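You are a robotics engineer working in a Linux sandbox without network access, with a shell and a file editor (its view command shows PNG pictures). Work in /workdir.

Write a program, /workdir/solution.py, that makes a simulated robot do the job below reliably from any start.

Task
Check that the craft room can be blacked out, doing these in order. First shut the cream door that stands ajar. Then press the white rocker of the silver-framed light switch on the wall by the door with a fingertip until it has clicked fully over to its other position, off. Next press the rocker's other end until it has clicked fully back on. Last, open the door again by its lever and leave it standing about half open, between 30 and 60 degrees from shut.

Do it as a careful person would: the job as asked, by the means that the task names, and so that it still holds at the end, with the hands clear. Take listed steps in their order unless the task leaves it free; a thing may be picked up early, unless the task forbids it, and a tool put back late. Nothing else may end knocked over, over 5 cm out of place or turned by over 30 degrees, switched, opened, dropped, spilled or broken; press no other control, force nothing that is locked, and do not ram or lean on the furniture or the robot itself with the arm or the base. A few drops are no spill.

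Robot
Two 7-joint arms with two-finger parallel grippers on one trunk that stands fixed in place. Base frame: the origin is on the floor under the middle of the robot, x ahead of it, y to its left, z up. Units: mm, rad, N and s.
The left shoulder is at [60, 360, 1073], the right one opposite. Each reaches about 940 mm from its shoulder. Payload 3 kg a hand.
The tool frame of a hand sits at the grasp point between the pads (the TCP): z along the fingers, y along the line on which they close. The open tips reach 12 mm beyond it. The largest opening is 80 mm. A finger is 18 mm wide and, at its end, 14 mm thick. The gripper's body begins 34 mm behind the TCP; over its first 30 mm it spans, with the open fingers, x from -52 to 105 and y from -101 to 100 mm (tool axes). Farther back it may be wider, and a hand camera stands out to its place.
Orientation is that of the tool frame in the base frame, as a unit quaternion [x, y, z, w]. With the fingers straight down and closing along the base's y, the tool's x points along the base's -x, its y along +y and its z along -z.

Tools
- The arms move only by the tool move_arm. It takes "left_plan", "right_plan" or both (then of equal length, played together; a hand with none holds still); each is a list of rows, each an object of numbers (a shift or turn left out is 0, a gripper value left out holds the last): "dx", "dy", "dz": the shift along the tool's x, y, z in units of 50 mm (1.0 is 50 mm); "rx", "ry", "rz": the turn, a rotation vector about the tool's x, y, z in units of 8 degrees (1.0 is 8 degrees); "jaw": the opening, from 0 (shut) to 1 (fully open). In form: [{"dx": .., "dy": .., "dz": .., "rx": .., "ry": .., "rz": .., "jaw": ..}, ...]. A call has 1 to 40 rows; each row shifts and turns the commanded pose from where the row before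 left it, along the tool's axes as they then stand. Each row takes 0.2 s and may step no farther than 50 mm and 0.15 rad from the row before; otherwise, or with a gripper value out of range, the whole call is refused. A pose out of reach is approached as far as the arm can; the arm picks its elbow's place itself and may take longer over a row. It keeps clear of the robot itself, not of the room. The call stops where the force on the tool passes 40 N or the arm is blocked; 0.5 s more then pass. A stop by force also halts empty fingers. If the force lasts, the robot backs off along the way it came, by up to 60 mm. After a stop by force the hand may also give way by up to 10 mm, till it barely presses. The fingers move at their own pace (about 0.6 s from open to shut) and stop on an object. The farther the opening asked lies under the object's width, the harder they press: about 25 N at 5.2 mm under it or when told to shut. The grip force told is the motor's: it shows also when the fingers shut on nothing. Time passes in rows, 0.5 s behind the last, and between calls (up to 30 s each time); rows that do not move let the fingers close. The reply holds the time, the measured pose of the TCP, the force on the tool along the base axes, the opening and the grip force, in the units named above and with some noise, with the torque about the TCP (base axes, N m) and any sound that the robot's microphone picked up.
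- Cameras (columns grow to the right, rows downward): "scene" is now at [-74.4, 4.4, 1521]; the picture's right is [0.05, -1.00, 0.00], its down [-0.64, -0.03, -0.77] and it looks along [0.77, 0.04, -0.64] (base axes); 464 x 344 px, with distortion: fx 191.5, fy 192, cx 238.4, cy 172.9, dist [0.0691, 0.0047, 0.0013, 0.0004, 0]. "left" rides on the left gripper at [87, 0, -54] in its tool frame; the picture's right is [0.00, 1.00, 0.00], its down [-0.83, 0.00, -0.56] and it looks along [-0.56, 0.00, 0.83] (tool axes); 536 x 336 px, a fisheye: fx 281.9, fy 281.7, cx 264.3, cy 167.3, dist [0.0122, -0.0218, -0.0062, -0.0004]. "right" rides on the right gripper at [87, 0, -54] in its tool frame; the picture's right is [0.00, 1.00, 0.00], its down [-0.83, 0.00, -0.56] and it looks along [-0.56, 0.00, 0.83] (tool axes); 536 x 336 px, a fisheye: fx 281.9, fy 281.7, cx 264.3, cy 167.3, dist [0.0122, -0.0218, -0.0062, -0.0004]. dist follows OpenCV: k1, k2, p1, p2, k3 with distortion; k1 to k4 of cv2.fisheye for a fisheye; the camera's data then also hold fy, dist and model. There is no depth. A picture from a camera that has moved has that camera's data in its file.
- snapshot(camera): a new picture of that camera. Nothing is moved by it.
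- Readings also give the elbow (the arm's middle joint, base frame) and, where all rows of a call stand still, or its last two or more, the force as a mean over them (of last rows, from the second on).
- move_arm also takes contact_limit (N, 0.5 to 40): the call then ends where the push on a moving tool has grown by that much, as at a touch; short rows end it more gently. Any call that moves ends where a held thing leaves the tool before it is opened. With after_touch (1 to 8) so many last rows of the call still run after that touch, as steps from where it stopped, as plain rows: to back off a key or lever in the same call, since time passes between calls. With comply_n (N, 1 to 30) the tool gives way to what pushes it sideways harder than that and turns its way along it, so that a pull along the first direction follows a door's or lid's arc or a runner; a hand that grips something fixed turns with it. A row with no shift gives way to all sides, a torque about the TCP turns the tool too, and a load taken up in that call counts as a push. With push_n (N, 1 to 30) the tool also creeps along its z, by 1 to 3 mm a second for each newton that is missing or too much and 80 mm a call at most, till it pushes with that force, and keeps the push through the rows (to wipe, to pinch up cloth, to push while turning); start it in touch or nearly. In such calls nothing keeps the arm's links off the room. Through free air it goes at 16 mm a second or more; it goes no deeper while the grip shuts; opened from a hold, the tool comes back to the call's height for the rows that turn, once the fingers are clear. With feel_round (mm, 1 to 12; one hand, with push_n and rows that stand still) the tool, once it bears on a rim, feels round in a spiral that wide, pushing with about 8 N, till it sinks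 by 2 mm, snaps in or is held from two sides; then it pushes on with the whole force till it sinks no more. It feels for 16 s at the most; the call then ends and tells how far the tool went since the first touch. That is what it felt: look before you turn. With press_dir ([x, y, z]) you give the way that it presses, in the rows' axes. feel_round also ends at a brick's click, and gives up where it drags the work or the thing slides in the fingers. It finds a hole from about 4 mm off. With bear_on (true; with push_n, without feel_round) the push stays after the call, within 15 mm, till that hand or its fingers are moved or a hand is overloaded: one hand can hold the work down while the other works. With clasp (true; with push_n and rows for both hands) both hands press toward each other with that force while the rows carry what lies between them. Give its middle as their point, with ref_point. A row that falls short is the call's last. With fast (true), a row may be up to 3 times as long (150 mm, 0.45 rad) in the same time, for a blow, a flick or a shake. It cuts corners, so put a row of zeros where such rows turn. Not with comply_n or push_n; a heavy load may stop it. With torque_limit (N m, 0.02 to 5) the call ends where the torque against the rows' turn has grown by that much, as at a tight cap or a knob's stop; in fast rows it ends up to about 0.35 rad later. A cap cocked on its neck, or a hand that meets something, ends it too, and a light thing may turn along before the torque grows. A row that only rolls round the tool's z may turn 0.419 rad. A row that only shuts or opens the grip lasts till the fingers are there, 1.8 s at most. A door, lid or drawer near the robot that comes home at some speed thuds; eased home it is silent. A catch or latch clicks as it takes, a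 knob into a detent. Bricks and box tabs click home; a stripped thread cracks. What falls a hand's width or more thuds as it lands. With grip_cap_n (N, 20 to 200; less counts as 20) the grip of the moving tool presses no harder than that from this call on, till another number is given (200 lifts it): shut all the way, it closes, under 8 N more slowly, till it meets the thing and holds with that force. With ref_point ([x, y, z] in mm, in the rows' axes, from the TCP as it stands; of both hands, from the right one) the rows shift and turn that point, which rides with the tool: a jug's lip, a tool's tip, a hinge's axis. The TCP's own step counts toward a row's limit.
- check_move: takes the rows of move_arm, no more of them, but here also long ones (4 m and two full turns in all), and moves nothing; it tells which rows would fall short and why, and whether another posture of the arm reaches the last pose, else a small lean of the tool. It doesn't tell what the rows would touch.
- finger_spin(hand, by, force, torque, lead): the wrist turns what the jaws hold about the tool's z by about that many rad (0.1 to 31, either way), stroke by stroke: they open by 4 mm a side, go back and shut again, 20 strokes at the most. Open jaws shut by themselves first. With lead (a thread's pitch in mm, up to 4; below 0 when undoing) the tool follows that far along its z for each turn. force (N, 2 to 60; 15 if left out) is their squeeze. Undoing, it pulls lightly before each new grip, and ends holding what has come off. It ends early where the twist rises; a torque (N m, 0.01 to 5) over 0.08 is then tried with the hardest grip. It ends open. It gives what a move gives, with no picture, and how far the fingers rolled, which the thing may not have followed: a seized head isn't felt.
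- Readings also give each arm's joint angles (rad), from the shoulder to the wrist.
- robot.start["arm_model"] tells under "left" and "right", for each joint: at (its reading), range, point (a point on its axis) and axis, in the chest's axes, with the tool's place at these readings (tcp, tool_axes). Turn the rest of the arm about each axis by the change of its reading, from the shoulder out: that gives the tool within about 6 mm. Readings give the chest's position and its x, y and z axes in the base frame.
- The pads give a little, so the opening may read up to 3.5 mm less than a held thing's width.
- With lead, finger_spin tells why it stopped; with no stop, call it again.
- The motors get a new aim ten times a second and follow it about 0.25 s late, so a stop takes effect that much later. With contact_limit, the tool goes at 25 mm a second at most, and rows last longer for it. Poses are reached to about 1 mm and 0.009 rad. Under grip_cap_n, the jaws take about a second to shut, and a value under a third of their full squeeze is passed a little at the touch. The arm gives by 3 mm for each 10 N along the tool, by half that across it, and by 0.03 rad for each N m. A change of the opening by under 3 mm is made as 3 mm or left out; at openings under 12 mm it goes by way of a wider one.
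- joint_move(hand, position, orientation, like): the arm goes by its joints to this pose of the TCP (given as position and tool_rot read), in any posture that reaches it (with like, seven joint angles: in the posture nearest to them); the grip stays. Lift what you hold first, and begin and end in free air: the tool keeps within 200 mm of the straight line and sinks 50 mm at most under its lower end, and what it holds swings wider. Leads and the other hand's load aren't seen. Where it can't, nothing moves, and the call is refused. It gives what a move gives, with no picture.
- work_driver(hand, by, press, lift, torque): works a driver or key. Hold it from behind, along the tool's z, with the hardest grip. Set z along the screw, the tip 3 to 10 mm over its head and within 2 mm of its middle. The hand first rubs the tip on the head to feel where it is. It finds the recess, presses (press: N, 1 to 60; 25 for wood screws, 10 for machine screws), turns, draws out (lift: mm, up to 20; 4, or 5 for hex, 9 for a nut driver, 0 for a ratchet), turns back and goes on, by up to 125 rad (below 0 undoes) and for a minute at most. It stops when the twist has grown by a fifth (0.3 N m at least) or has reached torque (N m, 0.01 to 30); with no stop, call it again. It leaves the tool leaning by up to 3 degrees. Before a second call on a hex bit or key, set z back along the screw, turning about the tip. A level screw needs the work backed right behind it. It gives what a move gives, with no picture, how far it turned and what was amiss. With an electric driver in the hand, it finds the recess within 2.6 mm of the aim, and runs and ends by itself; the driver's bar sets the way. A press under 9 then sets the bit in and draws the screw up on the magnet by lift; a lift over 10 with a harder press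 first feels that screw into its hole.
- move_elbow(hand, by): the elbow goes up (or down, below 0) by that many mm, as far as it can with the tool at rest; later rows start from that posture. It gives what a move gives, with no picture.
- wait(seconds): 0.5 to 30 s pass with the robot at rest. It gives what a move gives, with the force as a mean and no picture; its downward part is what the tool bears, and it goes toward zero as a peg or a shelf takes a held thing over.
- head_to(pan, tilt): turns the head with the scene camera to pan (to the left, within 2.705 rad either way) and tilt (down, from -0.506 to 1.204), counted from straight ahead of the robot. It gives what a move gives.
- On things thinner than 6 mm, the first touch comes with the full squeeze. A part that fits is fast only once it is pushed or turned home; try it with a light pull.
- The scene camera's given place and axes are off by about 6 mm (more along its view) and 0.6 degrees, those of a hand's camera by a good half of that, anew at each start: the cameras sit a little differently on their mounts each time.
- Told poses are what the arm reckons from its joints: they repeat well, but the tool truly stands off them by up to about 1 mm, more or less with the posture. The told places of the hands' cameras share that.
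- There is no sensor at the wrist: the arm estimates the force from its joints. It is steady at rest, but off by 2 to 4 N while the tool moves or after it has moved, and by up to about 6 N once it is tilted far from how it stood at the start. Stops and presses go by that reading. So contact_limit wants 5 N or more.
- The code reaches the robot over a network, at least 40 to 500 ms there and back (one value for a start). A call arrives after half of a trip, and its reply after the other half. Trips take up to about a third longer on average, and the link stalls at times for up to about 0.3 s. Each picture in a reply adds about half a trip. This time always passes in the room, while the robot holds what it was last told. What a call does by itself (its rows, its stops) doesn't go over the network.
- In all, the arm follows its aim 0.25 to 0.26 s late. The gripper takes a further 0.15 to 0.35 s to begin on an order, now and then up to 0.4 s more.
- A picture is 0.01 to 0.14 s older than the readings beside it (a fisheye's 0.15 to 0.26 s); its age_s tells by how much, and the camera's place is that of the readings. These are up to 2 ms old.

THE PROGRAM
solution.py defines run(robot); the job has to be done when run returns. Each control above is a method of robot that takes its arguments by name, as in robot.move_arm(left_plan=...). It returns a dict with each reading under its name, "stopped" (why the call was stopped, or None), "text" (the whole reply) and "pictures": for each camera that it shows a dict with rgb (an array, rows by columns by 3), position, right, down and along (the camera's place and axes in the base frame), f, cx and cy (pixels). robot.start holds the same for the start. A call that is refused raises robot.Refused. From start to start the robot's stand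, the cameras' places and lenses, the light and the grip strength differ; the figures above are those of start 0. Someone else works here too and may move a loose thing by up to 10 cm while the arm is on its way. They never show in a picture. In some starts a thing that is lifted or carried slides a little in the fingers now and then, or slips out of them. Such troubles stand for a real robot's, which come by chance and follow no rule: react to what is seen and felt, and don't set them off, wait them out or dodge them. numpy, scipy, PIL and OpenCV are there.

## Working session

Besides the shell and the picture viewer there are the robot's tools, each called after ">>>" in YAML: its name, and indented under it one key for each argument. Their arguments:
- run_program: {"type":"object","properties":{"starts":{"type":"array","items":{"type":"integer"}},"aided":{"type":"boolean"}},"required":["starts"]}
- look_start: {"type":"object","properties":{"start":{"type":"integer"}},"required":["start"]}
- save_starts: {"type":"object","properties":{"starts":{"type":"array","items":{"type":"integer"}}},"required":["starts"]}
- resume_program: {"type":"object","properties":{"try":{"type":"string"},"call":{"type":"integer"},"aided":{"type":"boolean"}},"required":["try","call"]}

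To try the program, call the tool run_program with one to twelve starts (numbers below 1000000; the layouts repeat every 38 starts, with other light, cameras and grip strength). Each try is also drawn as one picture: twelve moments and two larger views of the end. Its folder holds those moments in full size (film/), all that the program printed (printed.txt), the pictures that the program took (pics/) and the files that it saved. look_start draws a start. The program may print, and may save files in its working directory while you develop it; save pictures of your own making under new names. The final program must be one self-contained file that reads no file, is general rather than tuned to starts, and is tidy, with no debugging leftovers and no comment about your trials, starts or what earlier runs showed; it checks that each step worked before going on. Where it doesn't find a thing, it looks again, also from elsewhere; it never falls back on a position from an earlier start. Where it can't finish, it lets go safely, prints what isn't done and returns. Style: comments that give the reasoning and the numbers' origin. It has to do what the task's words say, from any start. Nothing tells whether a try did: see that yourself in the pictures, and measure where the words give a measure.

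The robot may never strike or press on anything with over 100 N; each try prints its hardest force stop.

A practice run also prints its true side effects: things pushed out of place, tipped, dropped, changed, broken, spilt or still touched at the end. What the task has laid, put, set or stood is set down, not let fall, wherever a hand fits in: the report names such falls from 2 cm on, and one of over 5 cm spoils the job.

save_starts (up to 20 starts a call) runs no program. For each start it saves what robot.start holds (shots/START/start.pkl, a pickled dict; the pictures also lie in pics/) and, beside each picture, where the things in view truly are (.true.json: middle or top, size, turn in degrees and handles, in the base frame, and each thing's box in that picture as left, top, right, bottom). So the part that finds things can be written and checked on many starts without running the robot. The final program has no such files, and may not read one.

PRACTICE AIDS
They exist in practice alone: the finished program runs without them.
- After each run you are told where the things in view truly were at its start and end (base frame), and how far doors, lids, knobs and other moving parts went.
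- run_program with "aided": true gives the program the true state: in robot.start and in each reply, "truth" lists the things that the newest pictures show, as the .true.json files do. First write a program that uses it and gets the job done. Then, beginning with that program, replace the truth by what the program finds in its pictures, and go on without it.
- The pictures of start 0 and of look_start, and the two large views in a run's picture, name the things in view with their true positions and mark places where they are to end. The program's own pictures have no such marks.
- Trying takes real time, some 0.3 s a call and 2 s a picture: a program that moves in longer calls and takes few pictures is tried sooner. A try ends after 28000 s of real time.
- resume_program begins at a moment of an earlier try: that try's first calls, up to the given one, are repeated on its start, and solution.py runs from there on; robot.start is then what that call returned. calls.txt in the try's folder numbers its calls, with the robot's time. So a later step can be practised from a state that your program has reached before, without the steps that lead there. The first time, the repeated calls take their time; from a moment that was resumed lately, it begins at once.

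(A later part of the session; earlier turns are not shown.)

```bash
cd /workdir; cat > tab.py <<'E'
import json,pickle,numpy as np
for i in range(38):
    T={}
    for c in ['scene','left','right']:
        for t in json.load(open(f'shots/{i}/pics/000_{c}.true.json'))['things']:
            T[t['name']]=t
    s=pickle.load(open(f'shots/{i}/start.pkl','rb'))
    print(i,'L',s['left_position'],'R',s['right_position'],s['head pan, tilt'], s['pictures']['scene']['f'], s['pictures']['left']['f'])
    for n,t in T.items():
        print('    ',n,{k:v for k,v in t.items() if k not in('name','box','moves')})
E
python3 tab.py
cat > mont.py <<'E'
import cv2,numpy as np,sys
for c in ['scene','left','right']:
  for k,r in enumerate([range(0,12),range(12,24),range(24,36)]):
    ims=[]
    for i in r:
        im=cv2.imread(f'shots/{i}/pics/000_{c}.png'); cv2.putText(im,str(i),(5,25),0,0.8,(0,0,255),2); ims.append(im)
    cv2.imwrite(f'pics/m_{c}_{k}.png',np.vstack([np.hstack(ims[j:j+4]) for j in range(0,12,4)]))
E
python3 mont.py
```

```text
0 L [543.8, 184.1, 1329.8] R [509.0, -296.2, 1329.1] [0.049, 0.693] 191.5 281.9
     door {'centre': [670.0, 307.0, 999.0], 'handles': [[522.0, 65.0, 978.0]], 'axis': [0.0, 0.0, -1.0], 'pivot': [748.0, 692.0, 1000.0], 'now': 15.0, 'shut_open': [0.0, 100.0]}
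     light switch rocker {'centre': [736.0, -350.0, 1143.0], 'handles': [[736.0, -350.0, 1123.0]], 'axis': [0.0, -1.0, 0.0], 'pivot': [737.0, -350.0, 1143.0], 'now': 7.0, 'shut_open': [-7.0, 7.0]}
     door lever {'centre': [595.0, 28.0, 1021.0], 'handles': [[528.0, 78.0, 1022.0]], 'axis': [-0.97, 0.26, 0.0], 'pivot': [566.0, -5.0, 1020.0], 'now': -0.0, 'shut_open': [0.0, 40.0]}
1 L [578.3, 226.0, 1308.8] R [535.8, -244.0, 1273.3] [0.117, 0.817] 203.7 281.9
     door {'centre': [720.0, 307.0, 999.0], 'handles': [[572.0, 65.0, 978.0]], 'axis': [0.0, 0.0, -1.0], 'pivot': [798.0, 692.0, 1000.0], 'now': 15.0, 'shut_open': [0.0, 100.0]}
     light switch rocker {'centre': [786.0, -350.0, 1143.0], 'handles': [[787.0, -350.0, 1123.0]], 'axis': [0.0, -1.0, 0.0], 'pivot': [787.0, -350.0, 1143.0], 'now': 7.0, 'shut_open': [-7.0, 7.0]}
     door lever {'centre': [645.0, 29.0, 1021.0], 'handles': [[578.0, 78.0, 1022.0]], 'axis': [-0.97, 0.26, 0.0], 'pivot': [616.0, -4.0, 1020.0], 'now': -0.0, 'shut_open': [0.0, 40.0]}
2 L [560.6, 237.5, 1317.5] R [636.2, -200.0, 1258.4] [0.157, 0.688] 229.8 281.9
     door {'centre': [720.0, 357.0, 999.0], 'handles': [[572.0, 115.0, 978.0]], 'axis': [0.0, 0.0, -1.0], 'pivot': [798.0, 742.0, 1000.0], 'now': 15.0, 'shut_open': [0.0, 100.0]}
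     light switch rocker {'centre': [786.0, -300.0, 1143.0], 'handles': [[786.0, -300.0, 1123.0]], 'axis': [0.0, -1.0, 0.0], 'pivot': [787.0, -300.0, 1143.0], 'now': 7.0, 'shut_open': [-7.0, 7.0]}
     door lever {'centre': [645.0, 78.0, 1021.0], 'handles': [[578.0, 128.0, 1022.0]], 'axis': [-0.97, 0.26, 0.0], 'pivot': [616.0, 45.0, 1020.0], 'now': -0.0, 'shut_open': [0.0, 40.0]}
3 L [512.3, 216.8, 1257.9] R [482.4, -190.3, 1300.4] [-0.136, 0.806] 188.7 281.9
     door {'centre': [670.0, 307.0, 999.0], 'handles': [[522.0, 65.0, 978.0]], 'axis': [0.0, 0.0, -1.0], 'pivot': [748.0, 692.0, 1000.0], 'now': 15.0, 'shut_open': [0.0, 100.0]}
     light switch rocker {'centre': [736.0, -350.0, 1143.0], 'handles': [[736.0, -350.0, 1123.0]], 'axis': [0.0, -1.0, 0.0], 'pivot': [737.0, -350.0, 1143.0], 'now': 7.0, 'shut_open': [-7.0, 7.0]}
     door lever {'centre': [595.0, 28.0, 1021.0], 'handles': [[528.0, 78.0, 1022.0]], 'axis': [-0.97, 0.26, 0.0], 'pivot': [566.0, -5.0, 1020.0], 'now': -0.0, 'shut_open': [0.0, 40.0]}
4 L [601.4, 176.9, 1246.8] R [598.0, -321.0, 1269.6] [-0.15, 0.567] 172.7 281.9
     door {'centre': [770.0, 307.0, 999.0], 'handles': [[622.0, 65.0, 978.0]], 'axis': [0.0, 0.0, -1.0], 'pivot': [848.0, 692.0, 1000.0], 'now': 15.0, 'shut_open': [0.0, 100.0]}
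     light switch rocker {'centre': [836.0, -350.0, 1143.0], 'handles': [[836.0, -350.0, 1123.0]], 'axis': [0.0, -1.0, 0.0], 'pivot': [837.0, -350.0, 1143.0], 'now': 7.0, 'shut_open': [-7.0, 7.0]}
     door lever {'centre': [695.0, 28.0, 1021.0], 'handles': [[628.0, 78.0, 1022.0]], 'axis': [-0.97, 0.26, 0.0], 'pivot': [666.0, -5.0, 1020.0], 'now': -0.0, 'shut_open': [0.0, 40.0]}
5 L [517.0, 251.5, 1288.3] R [547.3, -199.5, 1293.6] [-0.096, 0.775] 194.9 281.9
     door {'centre': [720.0, 357.0, 999.0], 'handles': [[572.0, 115.0, 978.0]], 'axis': [0.0, 0.0, -1.0], 'pivot': [798.0, 742.0, 1000.0], 'now': 15.0, 'shut_open': [0.0, 100.0]}
     light switch rocker {'centre': [786.0, -300.0, 1143.0], 'handles': [[786.0, -300.0, 1123.0]], 'axis': [0.0, -1.0, 0.0], 'pivot': [787.0, -300.0, 1143.0], 'now': 7.0, 'shut_open': [-7.0, 7.0]}
     door lever {'centre': [645.0, 78.0, 1021.0], 'handles': [[578.0, 128.0, 1022.0]], 'axis': [-0.97, 0.26, 0.0], 'pivot': [616.0, 45.0, 1020.0], 'now': -0.0, 'shut_open': [0.0, 40.0]}
6 L [446.6, 188.4, 1264.3] R [541.5, -233.1, 1306.7] [-0.134, 0.641] 198.7 281.9
     door {'centre': [670.0, 307.0, 999.0], 'handles': [[522.0, 65.0, 978.0]], 'axis': [0.0, 0.0, -1.0], 'pivot': [748.0, 692.0, 1000.0], 'now': 15.0, 'shut_open': [0.0, 100.0]}
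     light switch rocker {'centre': [736.0, -350.0, 1143.0], 'handles': [[736.0, -350.0, 1123.0]], 'axis': [0.0, -1.0, 0.0], 'pivot': [737.0, -350.0, 1143.0], 'now': 7.0, 'shut_open': [-7.0, 7.0]}
     door lever {'centre': [595.0, 28.0, 1021.0], 'handles': [[528.0, 78.0, 1022.0]], 'axis': [-0.97, 0.26, 0.0], 'pivot': [566.0, -5.0, 1020.0], 'now': -0.0, 'shut_open': [0.0, 40.0]}
7 L [571.7, 204.8, 1262.6] R [557.3, -212.9, 1303.7] [-0.122, 0.833] 180.3 281.9
     door {'centre': [770.0, 357.0, 999.0], 'handles': [[622.0, 115.0, 978.0]], 'axis': [0.0, 0.0, -1.0], 'pivot': [848.0, 742.0, 1000.0], 'now': 15.0, 'shut_open': [0.0, 100.0]}
     light switch rocker {'centre': [836.0, -300.0, 1143.0], 'handles': [[836.0, -300.0, 1123.0]], 'axis': [0.0, -1.0, 0.0], 'pivot': [837.0, -300.0, 1143.0], 'now': 7.0, 'shut_open': [-7.0, 7.0]}
     door lever {'centre': [695.0, 78.0, 1021.0], 'handles': [[628.0, 128.0, 1022.0]], 'axis': [-0.97, 0.26, 0.0], 'pivot': [666.0, 45.0, 1020.0], 'now': -0.0, 'shut_open': [0.0, 40.0]}
8 L [542.5, 293.7, 1321.3] R [497.5, -184.4, 1264.5] [-0.063, 0.756] 161.7 281.9
     door {'centre': [720.0, 357.0, 999.0], 'handles': [[572.0, 115.0, 978.0]], 'axis': [0.0, 0.0, -1.0], 'pivot': [798.0, 742.0, 1000.0], 'now': 15.0, 'shut_open': [0.0, 100.0]}
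     light switch rocker {'centre': [786.0, -300.0, 1143.0], 'handles': [[786.0, -300.0, 1123.0]], 'axis': [0.0, -1.0, 0.0], 'pivot': [787.0, -300.0, 1143.0], 'now': 7.0, 'shut_open': [-7.0, 7.0]}
     door lever {'centre': [645.0, 78.0, 1021.0], 'handles': [[578.0, 128.0, 1022.0]], 'axis': [-0.97, 0.26, 0.0], 'pivot': [616.0, 45.0, 1020.0], 'now': -0.0, 'shut_open': [0.0, 40.0]}
9 L [468.2, 225.3, 1265.4] R [503.8, -270.5, 1351.7] [0.052, 0.609] 182.3 281.9
     door {'centre': [670.0, 307.0, 999.0], 'handles': [[522.0, 65.0, 978.0]], 'axis': [0.0, 0.0, -1.0], 'pivot': [748.0, 692.0, 1000.0], 'now': 15.0, 'shut_open': [0.0, 100.0]}
     light switch rocker {'centre': [736.0, -350.0, 1143.0], 'handles': [[736.0, -350.0, 1123.0]], 'axis': [0.0, -1.0, 0.0], 'pivot': [737.0, -350.0, 1143.0], 'now': 7.0, 'shut_open': [-7.0, 7.0]}
     door lever {'centre': [595.0, 28.0, 1021.0], 'handles': [[528.0, 78.0, 1022.0]], 'axis': [-0.97, 0.26, 0.0], 'pivot': [566.0, -5.0, 1020.0], 'now': -0.0, 'shut_open': [0.0, 40.0]}
10 L [533.8, 156.4, 1291.6] R [555.5, -310.8, 1287.6] [0.054, 0.707] 184.0 281.9
     door {'centre': [720.0, 307.0, 999.0], 'handles': [[572.0, 65.0, 978.0]], 'axis': [0.0, 0.0, -1.0], 'pivot': [798.0, 692.0, 1000.0], 'now': 15.0, 'shut_open': [0.0, 100.0]}
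     light switch rocker {'centre': [786.0, -350.0, 1143.0], 'handles': [[787.0, -350.0, 1123.0]], 'axis': [0.0, -1.0, 0.0], 'pivot': [787.0, -350.0, 1143.0], 'now': 7.0, 'shut_open': [-7.0, 7.0]}
     door lever {'centre': [645.0, 29.0, 1021.0], 'handles': [[578.0, 78.0, 1022.0]], 'axis': [-0.97, 0.26, 0.0], 'pivot': [616.0, -4.0, 1020.0], 'now': -0.0, 'shut_open': [0.0, 40.0]}
11 L [468.1, 280.5, 1304.6] R [568.4, -241.3, 1341.4] [-0.003, 0.719] 213.5 281.9
     door {'centre': [720.0, 357.0, 999.0], 'handles': [[572.0, 115.0, 978.0]], 'axis': [0.0, 0.0, -1.0], 'pivot': [798.0, 742.0, 1000.0], 'now': 15.0, 'shut_open': [0.0, 100.0]}
     light switch rocker {'centre': [786.0, -300.0, 1143.0], 'handles': [[786.0, -300.0, 1123.0]], 'axis': [0.0, -1.0, 0.0], 'pivot': [787.0, -300.0, 1143.0], 'now': 7.0, 'shut_open': [-7.0, 7.0]}
     door lever {'centre': [645.0, 78.0, 1021.0], 'handles': [[578.0, 128.0, 1022.0]], 'axis': [-0.97, 0.26, 0.0], 'pivot': [616.0, 45.0, 1020.0], 'now': -0.0, 'shut_open': [0.0, 40.0]}
12 L [560.7, 206.2, 1300.6] R [452.6, -175.9, 1302.3] [0.133, 0.745] 171.8 281.9
     door {'centre': [770.0, 307.0, 999.0], 'handles': [[622.0, 65.0, 978.0]], 'axis': [0.0, 0.0, -1.0], 'pivot': [848.0, 692.0, 1000.0], 'now': 15.0, 'shut_open': [0.0, 100.0]}
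     light switch rocker {'centre': [836.0, -350.0, 1143.0], 'handles': [[836.0, -350.0, 1123.0]], 'axis': [0.0, -1.0, 0.0], 'pivot': [837.0, -350.0, 1143.0], 'now': 7.0, 'shut_open': [-7.0, 7.0]}
     door lever {'centre': [695.0, 28.0, 1021.0], 'handles': [[628.0, 78.0, 1022.0]], 'axis': [-0.97, 0.26, 0.0], 'pivot': [666.0, -5.0, 1020.0], 'now': -0.0, 'shut_open': [0.0, 40.0]}
13 L [472.7, 250.6, 1276.3] R [480.4, -214.7, 1258.4] [-0.005, 0.714] 207.5 281.9
     door {'centre': [720.0, 357.0, 999.0], 'handles': [[572.0, 115.0, 978.0]], 'axis': [0.0, 0.0, -1.0], 'pivot': [798.0, 742.0, 1000.0], 'now': 15.0, 'shut_open': [0.0, 100.0]}
     light switch rocker {'centre': [786.0, -300.0, 1143.0], 'handles': [[787.0, -300.0, 1123.0]], 'axis': [0.0, -1.0, 0.0], 'pivot': [787.0, -300.0, 1143.0], 'now': 7.0, 'shut_open': [-7.0, 7.0]}
     door lever {'centre': [645.0, 79.0, 1021.0], 'handles': [[578.0, 128.0, 1022.0]], 'axis': [-0.97, 0.26, 0.0], 'pivot': [615.0, 46.0, 1020.0], 'now': -0.0, 'shut_open': [0.0, 40.0]}
14 L [452.5, 174.7, 1319.0] R [519.6, -212.5, 1296.6] [0.038, 0.787] 221.0 281.9
     door {'centre': [720.0, 307.0, 999.0], 'handles': [[572.0, 65.0, 978.0]], 'axis': [0.0, 0.0, -1.0], 'pivot': [798.0, 692.0, 1000.0], 'now': 15.0, 'shut_open': [0.0, 100.0]}
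     light switch rocker {'centre': [786.0, -350.0, 1143.0], 'handles': [[787.0, -350.0, 1123.0]], 'axis': [0.0, -1.0, 0.0], 'pivot': [787.0, -350.0, 1143.0], 'now': 7.0, 'shut_open': [-7.0, 7.0]}
     door lever {'centre': [645.0, 29.0, 1021.0], 'handles': [[578.0, 78.0, 1022.0]], 'axis': [-0.97, 0.26, 0.0], 'pivot': [616.0, -4.0, 1020.0], 'now': -0.0, 'shut_open': [0.0, 40.0]}
15 L [559.4, 229.1, 1285.3] R [538.9, -250.4, 1277.0] [0.195, 0.733] 175.8 281.9
     door {'centre': [720.0, 357.0, 999.0], 'handles': [[572.0, 115.0, 978.0]], 'axis': [0.0, 0.0, -1.0], 'pivot': [798.0, 742.0, 1000.0], 'now': 15.0, 'shut_open': [0.0, 100.0]}
     light switch rocker {'centre': [786.0, -300.0, 1143.0], 'handles': [[787.0, -300.0, 1123.0]], 'axis': [0.0, -1.0, 0.0], 'pivot': [787.0, -300.0, 1143.0], 'now': 7.0, 'shut_open': [-7.0, 7.0]}
     door lever {'centre': [645.0, 79.0, 1021.0], 'handles': [[578.0, 128.0, 1022.0]], 'axis': [-0.97, 0.26, 0.0], 'pivot': [615.0, 46.0, 1020.0], 'now': -0.0, 'shut_open': [0.0, 40.0]}
16 L [467.6, 225.8, 1274.8] R [481.1, -246.0, 1251.4] [-0.009, 0.651] 187.2 281.9
     door {'centre': [770.0, 307.0, 999.0], 'handles': [[622.0, 65.0, 978.0]], 'axis': [0.0, 0.0, -1.0], 'pivot': [848.0, 692.0, 1000.0], 'now': 15.0, 'shut_open': [0.0, 100.0]}
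     light switch rocker {'centre': [836.0, -350.0, 1143.0], 'handles': [[837.0, -350.0, 1123.0]], 'axis': [0.0, -1.0, 0.0], 'pivot': [837.0, -350.0, 1143.0], 'now': 7.0, 'shut_open': [-7.0, 7.0]}
     door lever {'centre': [695.0, 29.0, 1021.0], 'handles': [[628.0, 78.0, 1022.0]], 'axis': [-0.97, 0.26, 0.0], 'pivot': [666.0, -4.0, 1020.0], 'now': -0.0, 'shut_open': [0.0, 40.0]}
17 L [536.3, 215.3, 1257.1] R [468.3, -126.4, 1338.7] [0.105, 0.628] 201.7 281.9
     door {'centre': [720.0, 357.0, 999.0], 'handles': [[572.0, 115.0, 978.0]], 'axis': [0.0, 0.0, -1.0], 'pivot': [798.0, 742.0, 1000.0], 'now': 15.0, 'shut_open': [0.0, 100.0]}
     light switch rocker {'centre': [786.0, -300.0, 1143.0], 'handles': [[786.0, -300.0, 1123.0]], 'axis': [0.0, -1.0, 0.0], 'pivot': [787.0, -300.0, 1143.0], 'now': 7.0, 'shut_open': [-7.0, 7.0]}
     door lever {'centre': [645.0, 78.0, 1021.0], 'handles': [[578.0, 128.0, 1022.0]], 'axis': [-0.97, 0.26, 0.0], 'pivot': [616.0, 45.0, 1020.0], 'now': -0.0, 'shut_open': [0.0, 40.0]}
18 L [445.8, 190.7, 1252.5] R [598.7, -341.7, 1301.7] [0.077, 0.71] 172.6 281.9
     door {'centre': [720.0, 307.0, 999.0], 'handles': [[572.0, 65.0, 978.0]], 'axis': [0.0, 0.0, -1.0], 'pivot': [798.0, 692.0, 1000.0], 'now': 15.0, 'shut_open': [0.0, 100.0]}
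     light switch rocker {'centre': [786.0, -350.0, 1143.0], 'handles': [[786.0, -350.0, 1123.0]], 'axis': [0.0, -1.0, 0.0], 'pivot': [787.0, -350.0, 1143.0], 'now': 7.0, 'shut_open': [-7.0, 7.0]}
     door lever {'centre': [645.0, 28.0, 1021.0], 'handles': [[578.0, 78.0, 1022.0]], 'axis': [-0.97, 0.26, 0.0], 'pivot': [616.0, -5.0, 1020.0], 'now': -0.0, 'shut_open': [0.0, 40.0]}
19 L [589.7, 351.8, 1311.8] R [565.7, -162.4, 1277.0] [0.066, 0.717] 220.7 281.9
     door {'centre': [720.0, 357.0, 999.0], 'handles': [[572.0, 115.0, 978.0]], 'axis': [0.0, 0.0, -1.0], 'pivot': [798.0, 742.0, 1000.0], 'now': 15.0, 'shut_open': [0.0, 100.0]}
     light switch rocker {'centre': [786.0, -300.0, 1143.0], 'handles': [[787.0, -300.0, 1123.0]], 'axis': [0.0, -1.0, 0.0], 'pivot': [787.0, -300.0, 1143.0], 'now': 7.0, 'shut_open': [-7.0, 7.0]}
     door lever {'centre': [645.0, 79.0, 1021.0], 'handles': [[578.0, 128.0, 1022.0]], 'axis': [-0.97, 0.26, 0.0], 'pivot': [615.0, 46.0, 1020.0], 'now': -0.0, 'shut_open': [0.0, 40.0]}
20 L [496.4, 230.7, 1345.3] R [497.7, -203.5, 1309.1] [0.045, 0.66] 164.5 281.9
     door {'centre': [770.0, 307.0, 999.0], 'handles': [[622.0, 65.0, 978.0]], 'axis': [0.0, 0.0, -1.0], 'pivot': [848.0, 692.0, 1000.0], 'now': 15.0, 'shut_open': [0.0, 100.0]}
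     light switch rocker {'centre': [836.0, -350.0, 1143.0], 'handles': [[836.0, -350.0, 1123.0]], 'axis': [0.0, -1.0, 0.0], 'pivot': [837.0, -350.0, 1143.0], 'now': 7.0, 'shut_open': [-7.0, 7.0]}
     door lever {'centre': [695.0, 28.0, 1021.0], 'handles': [[628.0, 78.0, 1022.0]], 'axis': [-0.97, 0.26, 0.0], 'pivot': [666.0, -5.0, 1020.0], 'now': -0.0, 'shut_open': [0.0, 40.0]}
21 L [560.2, 214.5, 1341.7] R [522.6, -181.1, 1289.9] [0.133, 0.525] 186.1 281.9
     door {'centre': [720.0, 357.0, 999.0], 'handles': [[572.0, 115.0, 978.0]], 'axis': [0.0, 0.0, -1.0], 'pivot': [798.0, 742.0, 1000.0], 'now': 15.0, 'shut_open': [0.0, 100.0]}
     light switch rocker {'centre': [786.0, -300.0, 1143.0], 'handles': [[786.0, -300.0, 1123.0]], 'axis': [0.0, -1.0, 0.0], 'pivot': [787.0, -300.0, 1143.0], 'now': 7.0, 'shut_open': [-7.0, 7.0]}
     door lever {'centre': [645.0, 78.0, 1021.0], 'handles': [[578.0, 128.0, 1022.0]], 'axis': [-0.97, 0.26, 0.0], 'pivot': [616.0, 45.0, 1020.0], 'now': -0.0, 'shut_open': [0.0, 40.0]}
22 L [481.7, 182.7, 1270.3] R [549.0, -256.6, 1286.1] [0.119, 0.857] 162.0 281.9
     door {'centre': [770.0, 357.0, 999.0], 'handles': [[622.0, 115.0, 978.0]], 'axis': [0.0, 0.0, -1.0], 'pivot': [848.0, 742.0, 1000.0], 'now': 15.0, 'shut_open': [0.0, 100.0]}
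     light switch rocker {'centre': [836.0, -300.0, 1143.0], 'handles': [[836.0, -300.0, 1123.0]], 'axis': [0.0, -1.0, 0.0], 'pivot': [837.0, -300.0, 1143.0], 'now': 7.0, 'shut_open': [-7.0, 7.0]}
     door lever {'centre': [695.0, 78.0, 1021.0], 'handles': [[628.0, 128.0, 1022.0]], 'axis': [-0.97, 0.26, 0.0], 'pivot': [666.0, 45.0, 1020.0], 'now': -0.0, 'shut_open': [0.0, 40.0]}
23 L [494.7, 301.6, 1331.3] R [436.7, -211.3, 1326.4] [0.007, 0.628] 172.9 281.9
     door {'centre': [720.0, 357.0, 999.0], 'handles': [[572.0, 115.0, 978.0]], 'axis': [0.0, 0.0, -1.0], 'pivot': [798.0, 742.0, 1000.0], 'now': 15.0, 'shut_open': [0.0, 100.0]}
     light switch rocker {'centre': [786.0, -300.0, 1143.0], 'handles': [[787.0, -300.0, 1123.0]], 'axis': [0.0, -1.0, 0.0], 'pivot': [787.0, -300.0, 1143.0], 'now': 7.0, 'shut_open': [-7.0, 7.0]}
     door lever {'centre': [645.0, 79.0, 1021.0], 'handles': [[578.0, 128.0, 1022.0]], 'axis': [-0.97, 0.26, 0.0], 'pivot': [615.0, 46.0, 1020.0], 'now': -0.0, 'shut_open': [0.0, 40.0]}
24 L [456.7, 163.3, 1336.3] R [523.0, -229.1, 1247.5] [0.073, 0.674] 197.6 281.9
     door {'centre': [770.0, 307.0, 999.0], 'handles': [[622.0, 65.0, 978.0]], 'axis': [0.0, 0.0, -1.0], 'pivot': [848.0, 692.0, 1000.0], 'now': 15.0, 'shut_open': [0.0, 100.0]}
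     light switch rocker {'centre': [836.0, -350.0, 1143.0], 'handles': [[837.0, -350.0, 1123.0]], 'axis': [0.0, -1.0, 0.0], 'pivot': [837.0, -350.0, 1143.0], 'now': 7.0, 'shut_open': [-7.0, 7.0]}
     door lever {'centre': [695.0, 29.0, 1021.0], 'handles': [[628.0, 78.0, 1022.0]], 'axis': [-0.97, 0.26, 0.0], 'pivot': [666.0, -4.0, 1020.0], 'now': -0.0, 'shut_open': [0.0, 40.0]}
25 L [575.3, 300.3, 1296.8] R [462.1, -147.8, 1284.9] [0.091, 0.649] 197.4 281.9
     door {'centre': [720.0, 357.0, 999.0], 'handles': [[572.0, 115.0, 978.0]], 'axis': [0.0, 0.0, -1.0], 'pivot': [798.0, 742.0, 1000.0], 'now': 15.0, 'shut_open': [0.0, 100.0]}
     light switch rocker {'centre': [786.0, -300.0, 1143.0], 'handles': [[786.0, -300.0, 1123.0]], 'axis': [0.0, -1.0, 0.0], 'pivot': [787.0, -300.0, 1143.0], 'now': 7.0, 'shut_open': [-7.0, 7.0]}
     door lever {'centre': [645.0, 78.0, 1021.0], 'handles': [[578.0, 128.0, 1022.0]], 'axis': [-0.97, 0.26, 0.0], 'pivot': [616.0, 45.0, 1020.0], 'now': -0.0, 'shut_open': [0.0, 40.0]}
26 L [509.9, 157.7, 1275.9] R [531.6, -279.5, 1324.0] [-0.145, 0.668] 188.4 281.9
     door {'centre': [720.0, 307.0, 999.0], 'handles': [[572.0, 65.0, 978.0]], 'axis': [0.0, 0.0, -1.0], 'pivot': [798.0, 692.0, 1000.0], 'now': 15.0, 'shut_open': [0.0, 100.0]}
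     light switch rocker {'centre': [786.0, -350.0, 1143.0], 'handles': [[786.0, -350.0, 1123.0]], 'axis': [0.0, -1.0, 0.0], 'pivot': [787.0, -350.0, 1143.0], 'now': 7.0, 'shut_open': [-7.0, 7.0]}
     door lever {'centre': [645.0, 28.0, 1021.0], 'handles': [[578.0, 78.0, 1022.0]], 'axis': [-0.97, 0.26, 0.0], 'pivot': [616.0, -5.0, 1020.0], 'now': -0.0, 'shut_open': [0.0, 40.0]}
27 L [519.1, 194.7, 1315.2] R [548.3, -255.3, 1287.2] [0.023, 0.543] 183.9 281.9
     door {'centre': [720.0, 357.0, 999.0], 'handles': [[572.0, 115.0, 978.0]], 'axis': [0.0, 0.0, -1.0], 'pivot': [798.0, 742.0, 1000.0], 'now': 15.0, 'shut_open': [0.0, 100.0]}
     light switch rocker {'centre': [786.0, -300.0, 1143.0], 'handles': [[786.0, -300.0, 1123.0]], 'axis': [0.0, -1.0, 0.0], 'pivot': [787.0, -300.0, 1143.0], 'now': 7.0, 'shut_open': [-7.0, 7.0]}
     door lever {'centre': [645.0, 78.0, 1021.0], 'handles': [[578.0, 128.0, 1022.0]], 'axis': [-0.97, 0.26, 0.0], 'pivot': [616.0, 45.0, 1020.0], 'now': -0.0, 'shut_open': [0.0, 40.0]}
28 L [534.0, 196.5, 1315.0] R [508.9, -141.9, 1286.5] [0.209, 0.592] 165.0 281.9
     door {'centre': [770.0, 357.0, 999.0], 'handles': [[622.0, 115.0, 978.0]], 'axis': [0.0, 0.0, -1.0], 'pivot': [848.0, 742.0, 1000.0], 'now': 15.0, 'shut_open': [0.0, 100.0]}
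     light switch rocker {'centre': [836.0, -300.0, 1143.0], 'handles': [[836.0, -300.0, 1123.0]], 'axis': [0.0, -1.0, 0.0], 'pivot': [837.0, -300.0, 1143.0], 'now': 7.0, 'shut_open': [-7.0, 7.0]}
     door lever {'centre': [695.0, 78.0, 1021.0], 'handles': [[628.0, 128.0, 1022.0]], 'axis': [-0.97, 0.26, 0.0], 'pivot': [666.0, 45.0, 1020.0], 'now': -0.0, 'shut_open': [0.0, 40.0]}
29 L [512.9, 294.8, 1324.4] R [446.4, -190.3, 1279.4] [0.019, 0.742] 211.6 281.9
     door {'centre': [720.0, 357.0, 999.0], 'handles': [[572.0, 115.0, 978.0]], 'axis': [0.0, 0.0, -1.0], 'pivot': [798.0, 742.0, 1000.0], 'now': 15.0, 'shut_open': [0.0, 100.0]}
     light switch rocker {'centre': [786.0, -300.0, 1143.0], 'handles': [[787.0, -300.0, 1123.0]], 'axis': [0.0, -1.0, 0.0], 'pivot': [787.0, -300.0, 1143.0], 'now': 7.0, 'shut_open': [-7.0, 7.0]}
     door lever {'centre': [645.0, 79.0, 1021.0], 'handles': [[578.0, 128.0, 1022.0]], 'axis': [-0.97, 0.26, 0.0], 'pivot': [615.0, 46.0, 1020.0], 'now': -0.0, 'shut_open': [0.0, 40.0]}
30 L [536.3, 165.8, 1297.1] R [577.2, -239.7, 1285.2] [0.0, 0.621] 187.3 281.9
     door {'centre': [770.0, 307.0, 999.0], 'handles': [[622.0, 65.0, 978.0]], 'axis': [0.0, 0.0, -1.0], 'pivot': [848.0, 692.0, 1000.0], 'now': 15.0, 'shut_open': [0.0, 100.0]}
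     light switch rocker {'centre': [836.0, -350.0, 1143.0], 'handles': [[837.0, -350.0, 1123.0]], 'axis': [0.0, -1.0, 0.0], 'pivot': [837.0, -350.0, 1143.0], 'now': 7.0, 'shut_open': [-7.0, 7.0]}
     door lever {'centre': [695.0, 29.0, 1021.0], 'handles': [[628.0, 78.0, 1022.0]], 'axis': [-0.97, 0.26, 0.0], 'pivot': [666.0, -4.0, 1020.0], 'now': -0.0, 'shut_open': [0.0, 40.0]}
31 L [537.3, 306.4, 1284.5] R [629.8, -303.4, 1249.8] [-0.024, 0.668] 228.4 281.9
     door {'centre': [720.0, 357.0, 999.0], 'handles': [[572.0, 115.0, 978.0]], 'axis': [0.0, 0.0, -1.0], 'pivot': [798.0, 742.0, 1000.0], 'now': 15.0, 'shut_open': [0.0, 100.0]}
     light switch rocker {'centre': [786.0, -300.0, 1143.0], 'handles': [[786.0, -300.0, 1123.0]], 'axis': [0.0, -1.0, 0.0], 'pivot': [787.0, -300.0, 1143.0], 'now': 7.0, 'shut_open': [-7.0, 7.0]}
     door lever {'centre': [645.0, 78.0, 1021.0], 'handles': [[578.0, 128.0, 1022.0]], 'axis': [-0.97, 0.26, 0.0], 'pivot': [616.0, 45.0, 1020.0], 'now': -0.0, 'shut_open': [0.0, 40.0]}
32 L [453.1, 173.4, 1342.7] R [466.1, -134.5, 1324.8] [-0.056, 0.592] 206.6 281.9
     door {'centre': [720.0, 357.0, 999.0], 'handles': [[572.0, 115.0, 978.0]], 'axis': [0.0, 0.0, -1.0], 'pivot': [798.0, 742.0, 1000.0], 'now': 15.0, 'shut_open': [0.0, 100.0]}
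     light switch rocker {'centre': [786.0, -300.0, 1143.0], 'handles': [[786.0, -300.0, 1123.0]], 'axis': [0.0, -1.0, 0.0], 'pivot': [787.0, -300.0, 1143.0], 'now': 7.0, 'shut_open': [-7.0, 7.0]}
     door lever {'centre': [645.0, 78.0, 1021.0], 'handles': [[578.0, 128.0, 1022.0]], 'axis': [-0.97, 0.26, 0.0], 'pivot': [616.0, 45.0, 1020.0], 'now': -0.0, 'shut_open': [0.0, 40.0]}
33 L [455.3, 168.8, 1288.9] R [523.0, -201.1, 1350.2] [0.166, 0.677] 224.8 281.9
     door {'centre': [720.0, 357.0, 999.0], 'handles': [[572.0, 115.0, 978.0]], 'axis': [0.0, 0.0, -1.0], 'pivot': [798.0, 742.0, 1000.0], 'now': 15.0, 'shut_open': [0.0, 100.0]}
     light switch rocker {'centre': [786.0, -300.0, 1143.0], 'handles': [[786.0, -300.0, 1123.0]], 'axis': [0.0, -1.0, 0.0], 'pivot': [787.0, -300.0, 1143.0], 'now': 7.0, 'shut_open': [-7.0, 7.0]}
     door lever {'centre': [645.0, 78.0, 1021.0], 'handles': [[578.0, 128.0, 1022.0]], 'axis': [-0.97, 0.26, 0.0], 'pivot': [616.0, 45.0, 1020.0], 'now': -0.0, 'shut_open': [0.0, 40.0]}
34 L [451.0, 180.7, 1251.3] R [540.8, -237.3, 1265.5] [0.093, 0.731] 228.5 281.9
     door {'centre': [720.0, 357.0, 999.0], 'handles': [[572.0, 115.0, 978.0]], 'axis': [0.0, 0.0, -1.0], 'pivot': [798.0, 742.0, 1000.0], 'now': 15.0, 'shut_open': [0.0, 100.0]}
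     light switch rocker {'centre': [786.0, -300.0, 1143.0], 'handles': [[786.0, -300.0, 1123.0]], 'axis': [0.0, -1.0, 0.0], 'pivot': [787.0, -300.0, 1143.0], 'now': 7.0, 'shut_open': [-7.0, 7.0]}
     door lever {'centre': [645.0, 78.0, 1021.0], 'handles': [[578.0, 128.0, 1022.0]], 'axis': [-0.97, 0.26, 0.0], 'pivot': [616.0, 45.0, 1020.0], 'now': -0.0, 'shut_open': [0.0, 40.0]}
35 L [519.3, 297.9, 1347.2] R [577.3, -239.9, 1304.6] [-0.038, 0.625] 222.8 281.9
     door {'centre': [720.0, 357.0, 999.0], 'handles': [[572.0, 115.0, 978.0]], 'axis': [0.0, 0.0, -1.0], 'pivot': [798.0, 742.0, 1000.0], 'now': 15.0, 'shut_open': [0.0, 100.0]}
     light switch rocker {'centre': [786.0, -300.0, 1143.0], 'handles': [[787.0, -300.0, 1123.0]], 'axis': [0.0, -1.0, 0.0], 'pivot': [787.0, -300.0, 1143.0], 'now': 7.0, 'shut_open': [-7.0, 7.0]}
     door lever {'centre': [645.0, 79.0, 1021.0], 'handles': [[578.0, 128.0, 1022.0]], 'axis': [-0.97, 0.26, 0.0], 'pivot': [615.0, 46.0, 1020.0], 'now': -0.0, 'shut_open': [0.0, 40.0]}
36 L [554.7, 314.3, 1271.7] R [514.6, -201.0, 1343.6] [-0.075, 0.546] 170.7 281.9
     door {'centre': [720.0, 357.0, 999.0], 'handles': [[572.0, 115.0, 978.0]], 'axis': [0.0, 0.0, -1.0], 'pivot': [798.0, 742.0, 1000.0], 'now': 15.0, 'shut_open': [0.0, 100.0]}
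     light switch rocker {'centre': [786.0, -300.0, 1143.0], 'handles': [[786.0, -300.0, 1123.0]], 'axis': [0.0, -1.0, 0.0], 'pivot': [787.0, -300.0, 1143.0], 'now': 7.0, 'shut_open': [-7.0, 7.0]}
     door lever {'centre': [645.0, 78.0, 1021.0], 'handles': [[578.0, 128.0, 1022.0]], 'axis': [-0.97, 0.26, 0.0], 'pivot': [616.0, 45.0, 1020.0], 'now': -0.0, 'shut_open': [0.0, 40.0]}
37 L [557.8, 259.6, 1270.2] R [579.0, -175.3, 1283.9] [0.15, 0.775] 193.7 281.9
     door {'centre': [720.0, 357.0, 999.0], 'handles': [[572.0, 115.0, 978.0]], 'axis': [0.0, 0.0, -1.0], 'pivot': [798.0, 742.0, 1000.0], 'now': 15.0, 'shut_open': [0.0, 100.0]}
     light switch rocker {'centre': [786.0, -300.0, 1143.0], 'handles': [[787.0, -300.0, 1123.0]], 'axis': [0.0, -1.0, 0.0], 'pivot': [787.0, -300.0, 1143.0], 'now': 7.0, 'shut_open': [-7.0, 7.0]}
     door lever {'centre': [645.0, 79.0, 1021.0], 'handles': [[578.0, 128.0, 1022.0]], 'axis': [-0.97, 0.26, 0.0], 'pivot': [615.0, 46.0, 1020.0], 'now': -0.0, 'shut_open': [0.0, 40.0]}
```

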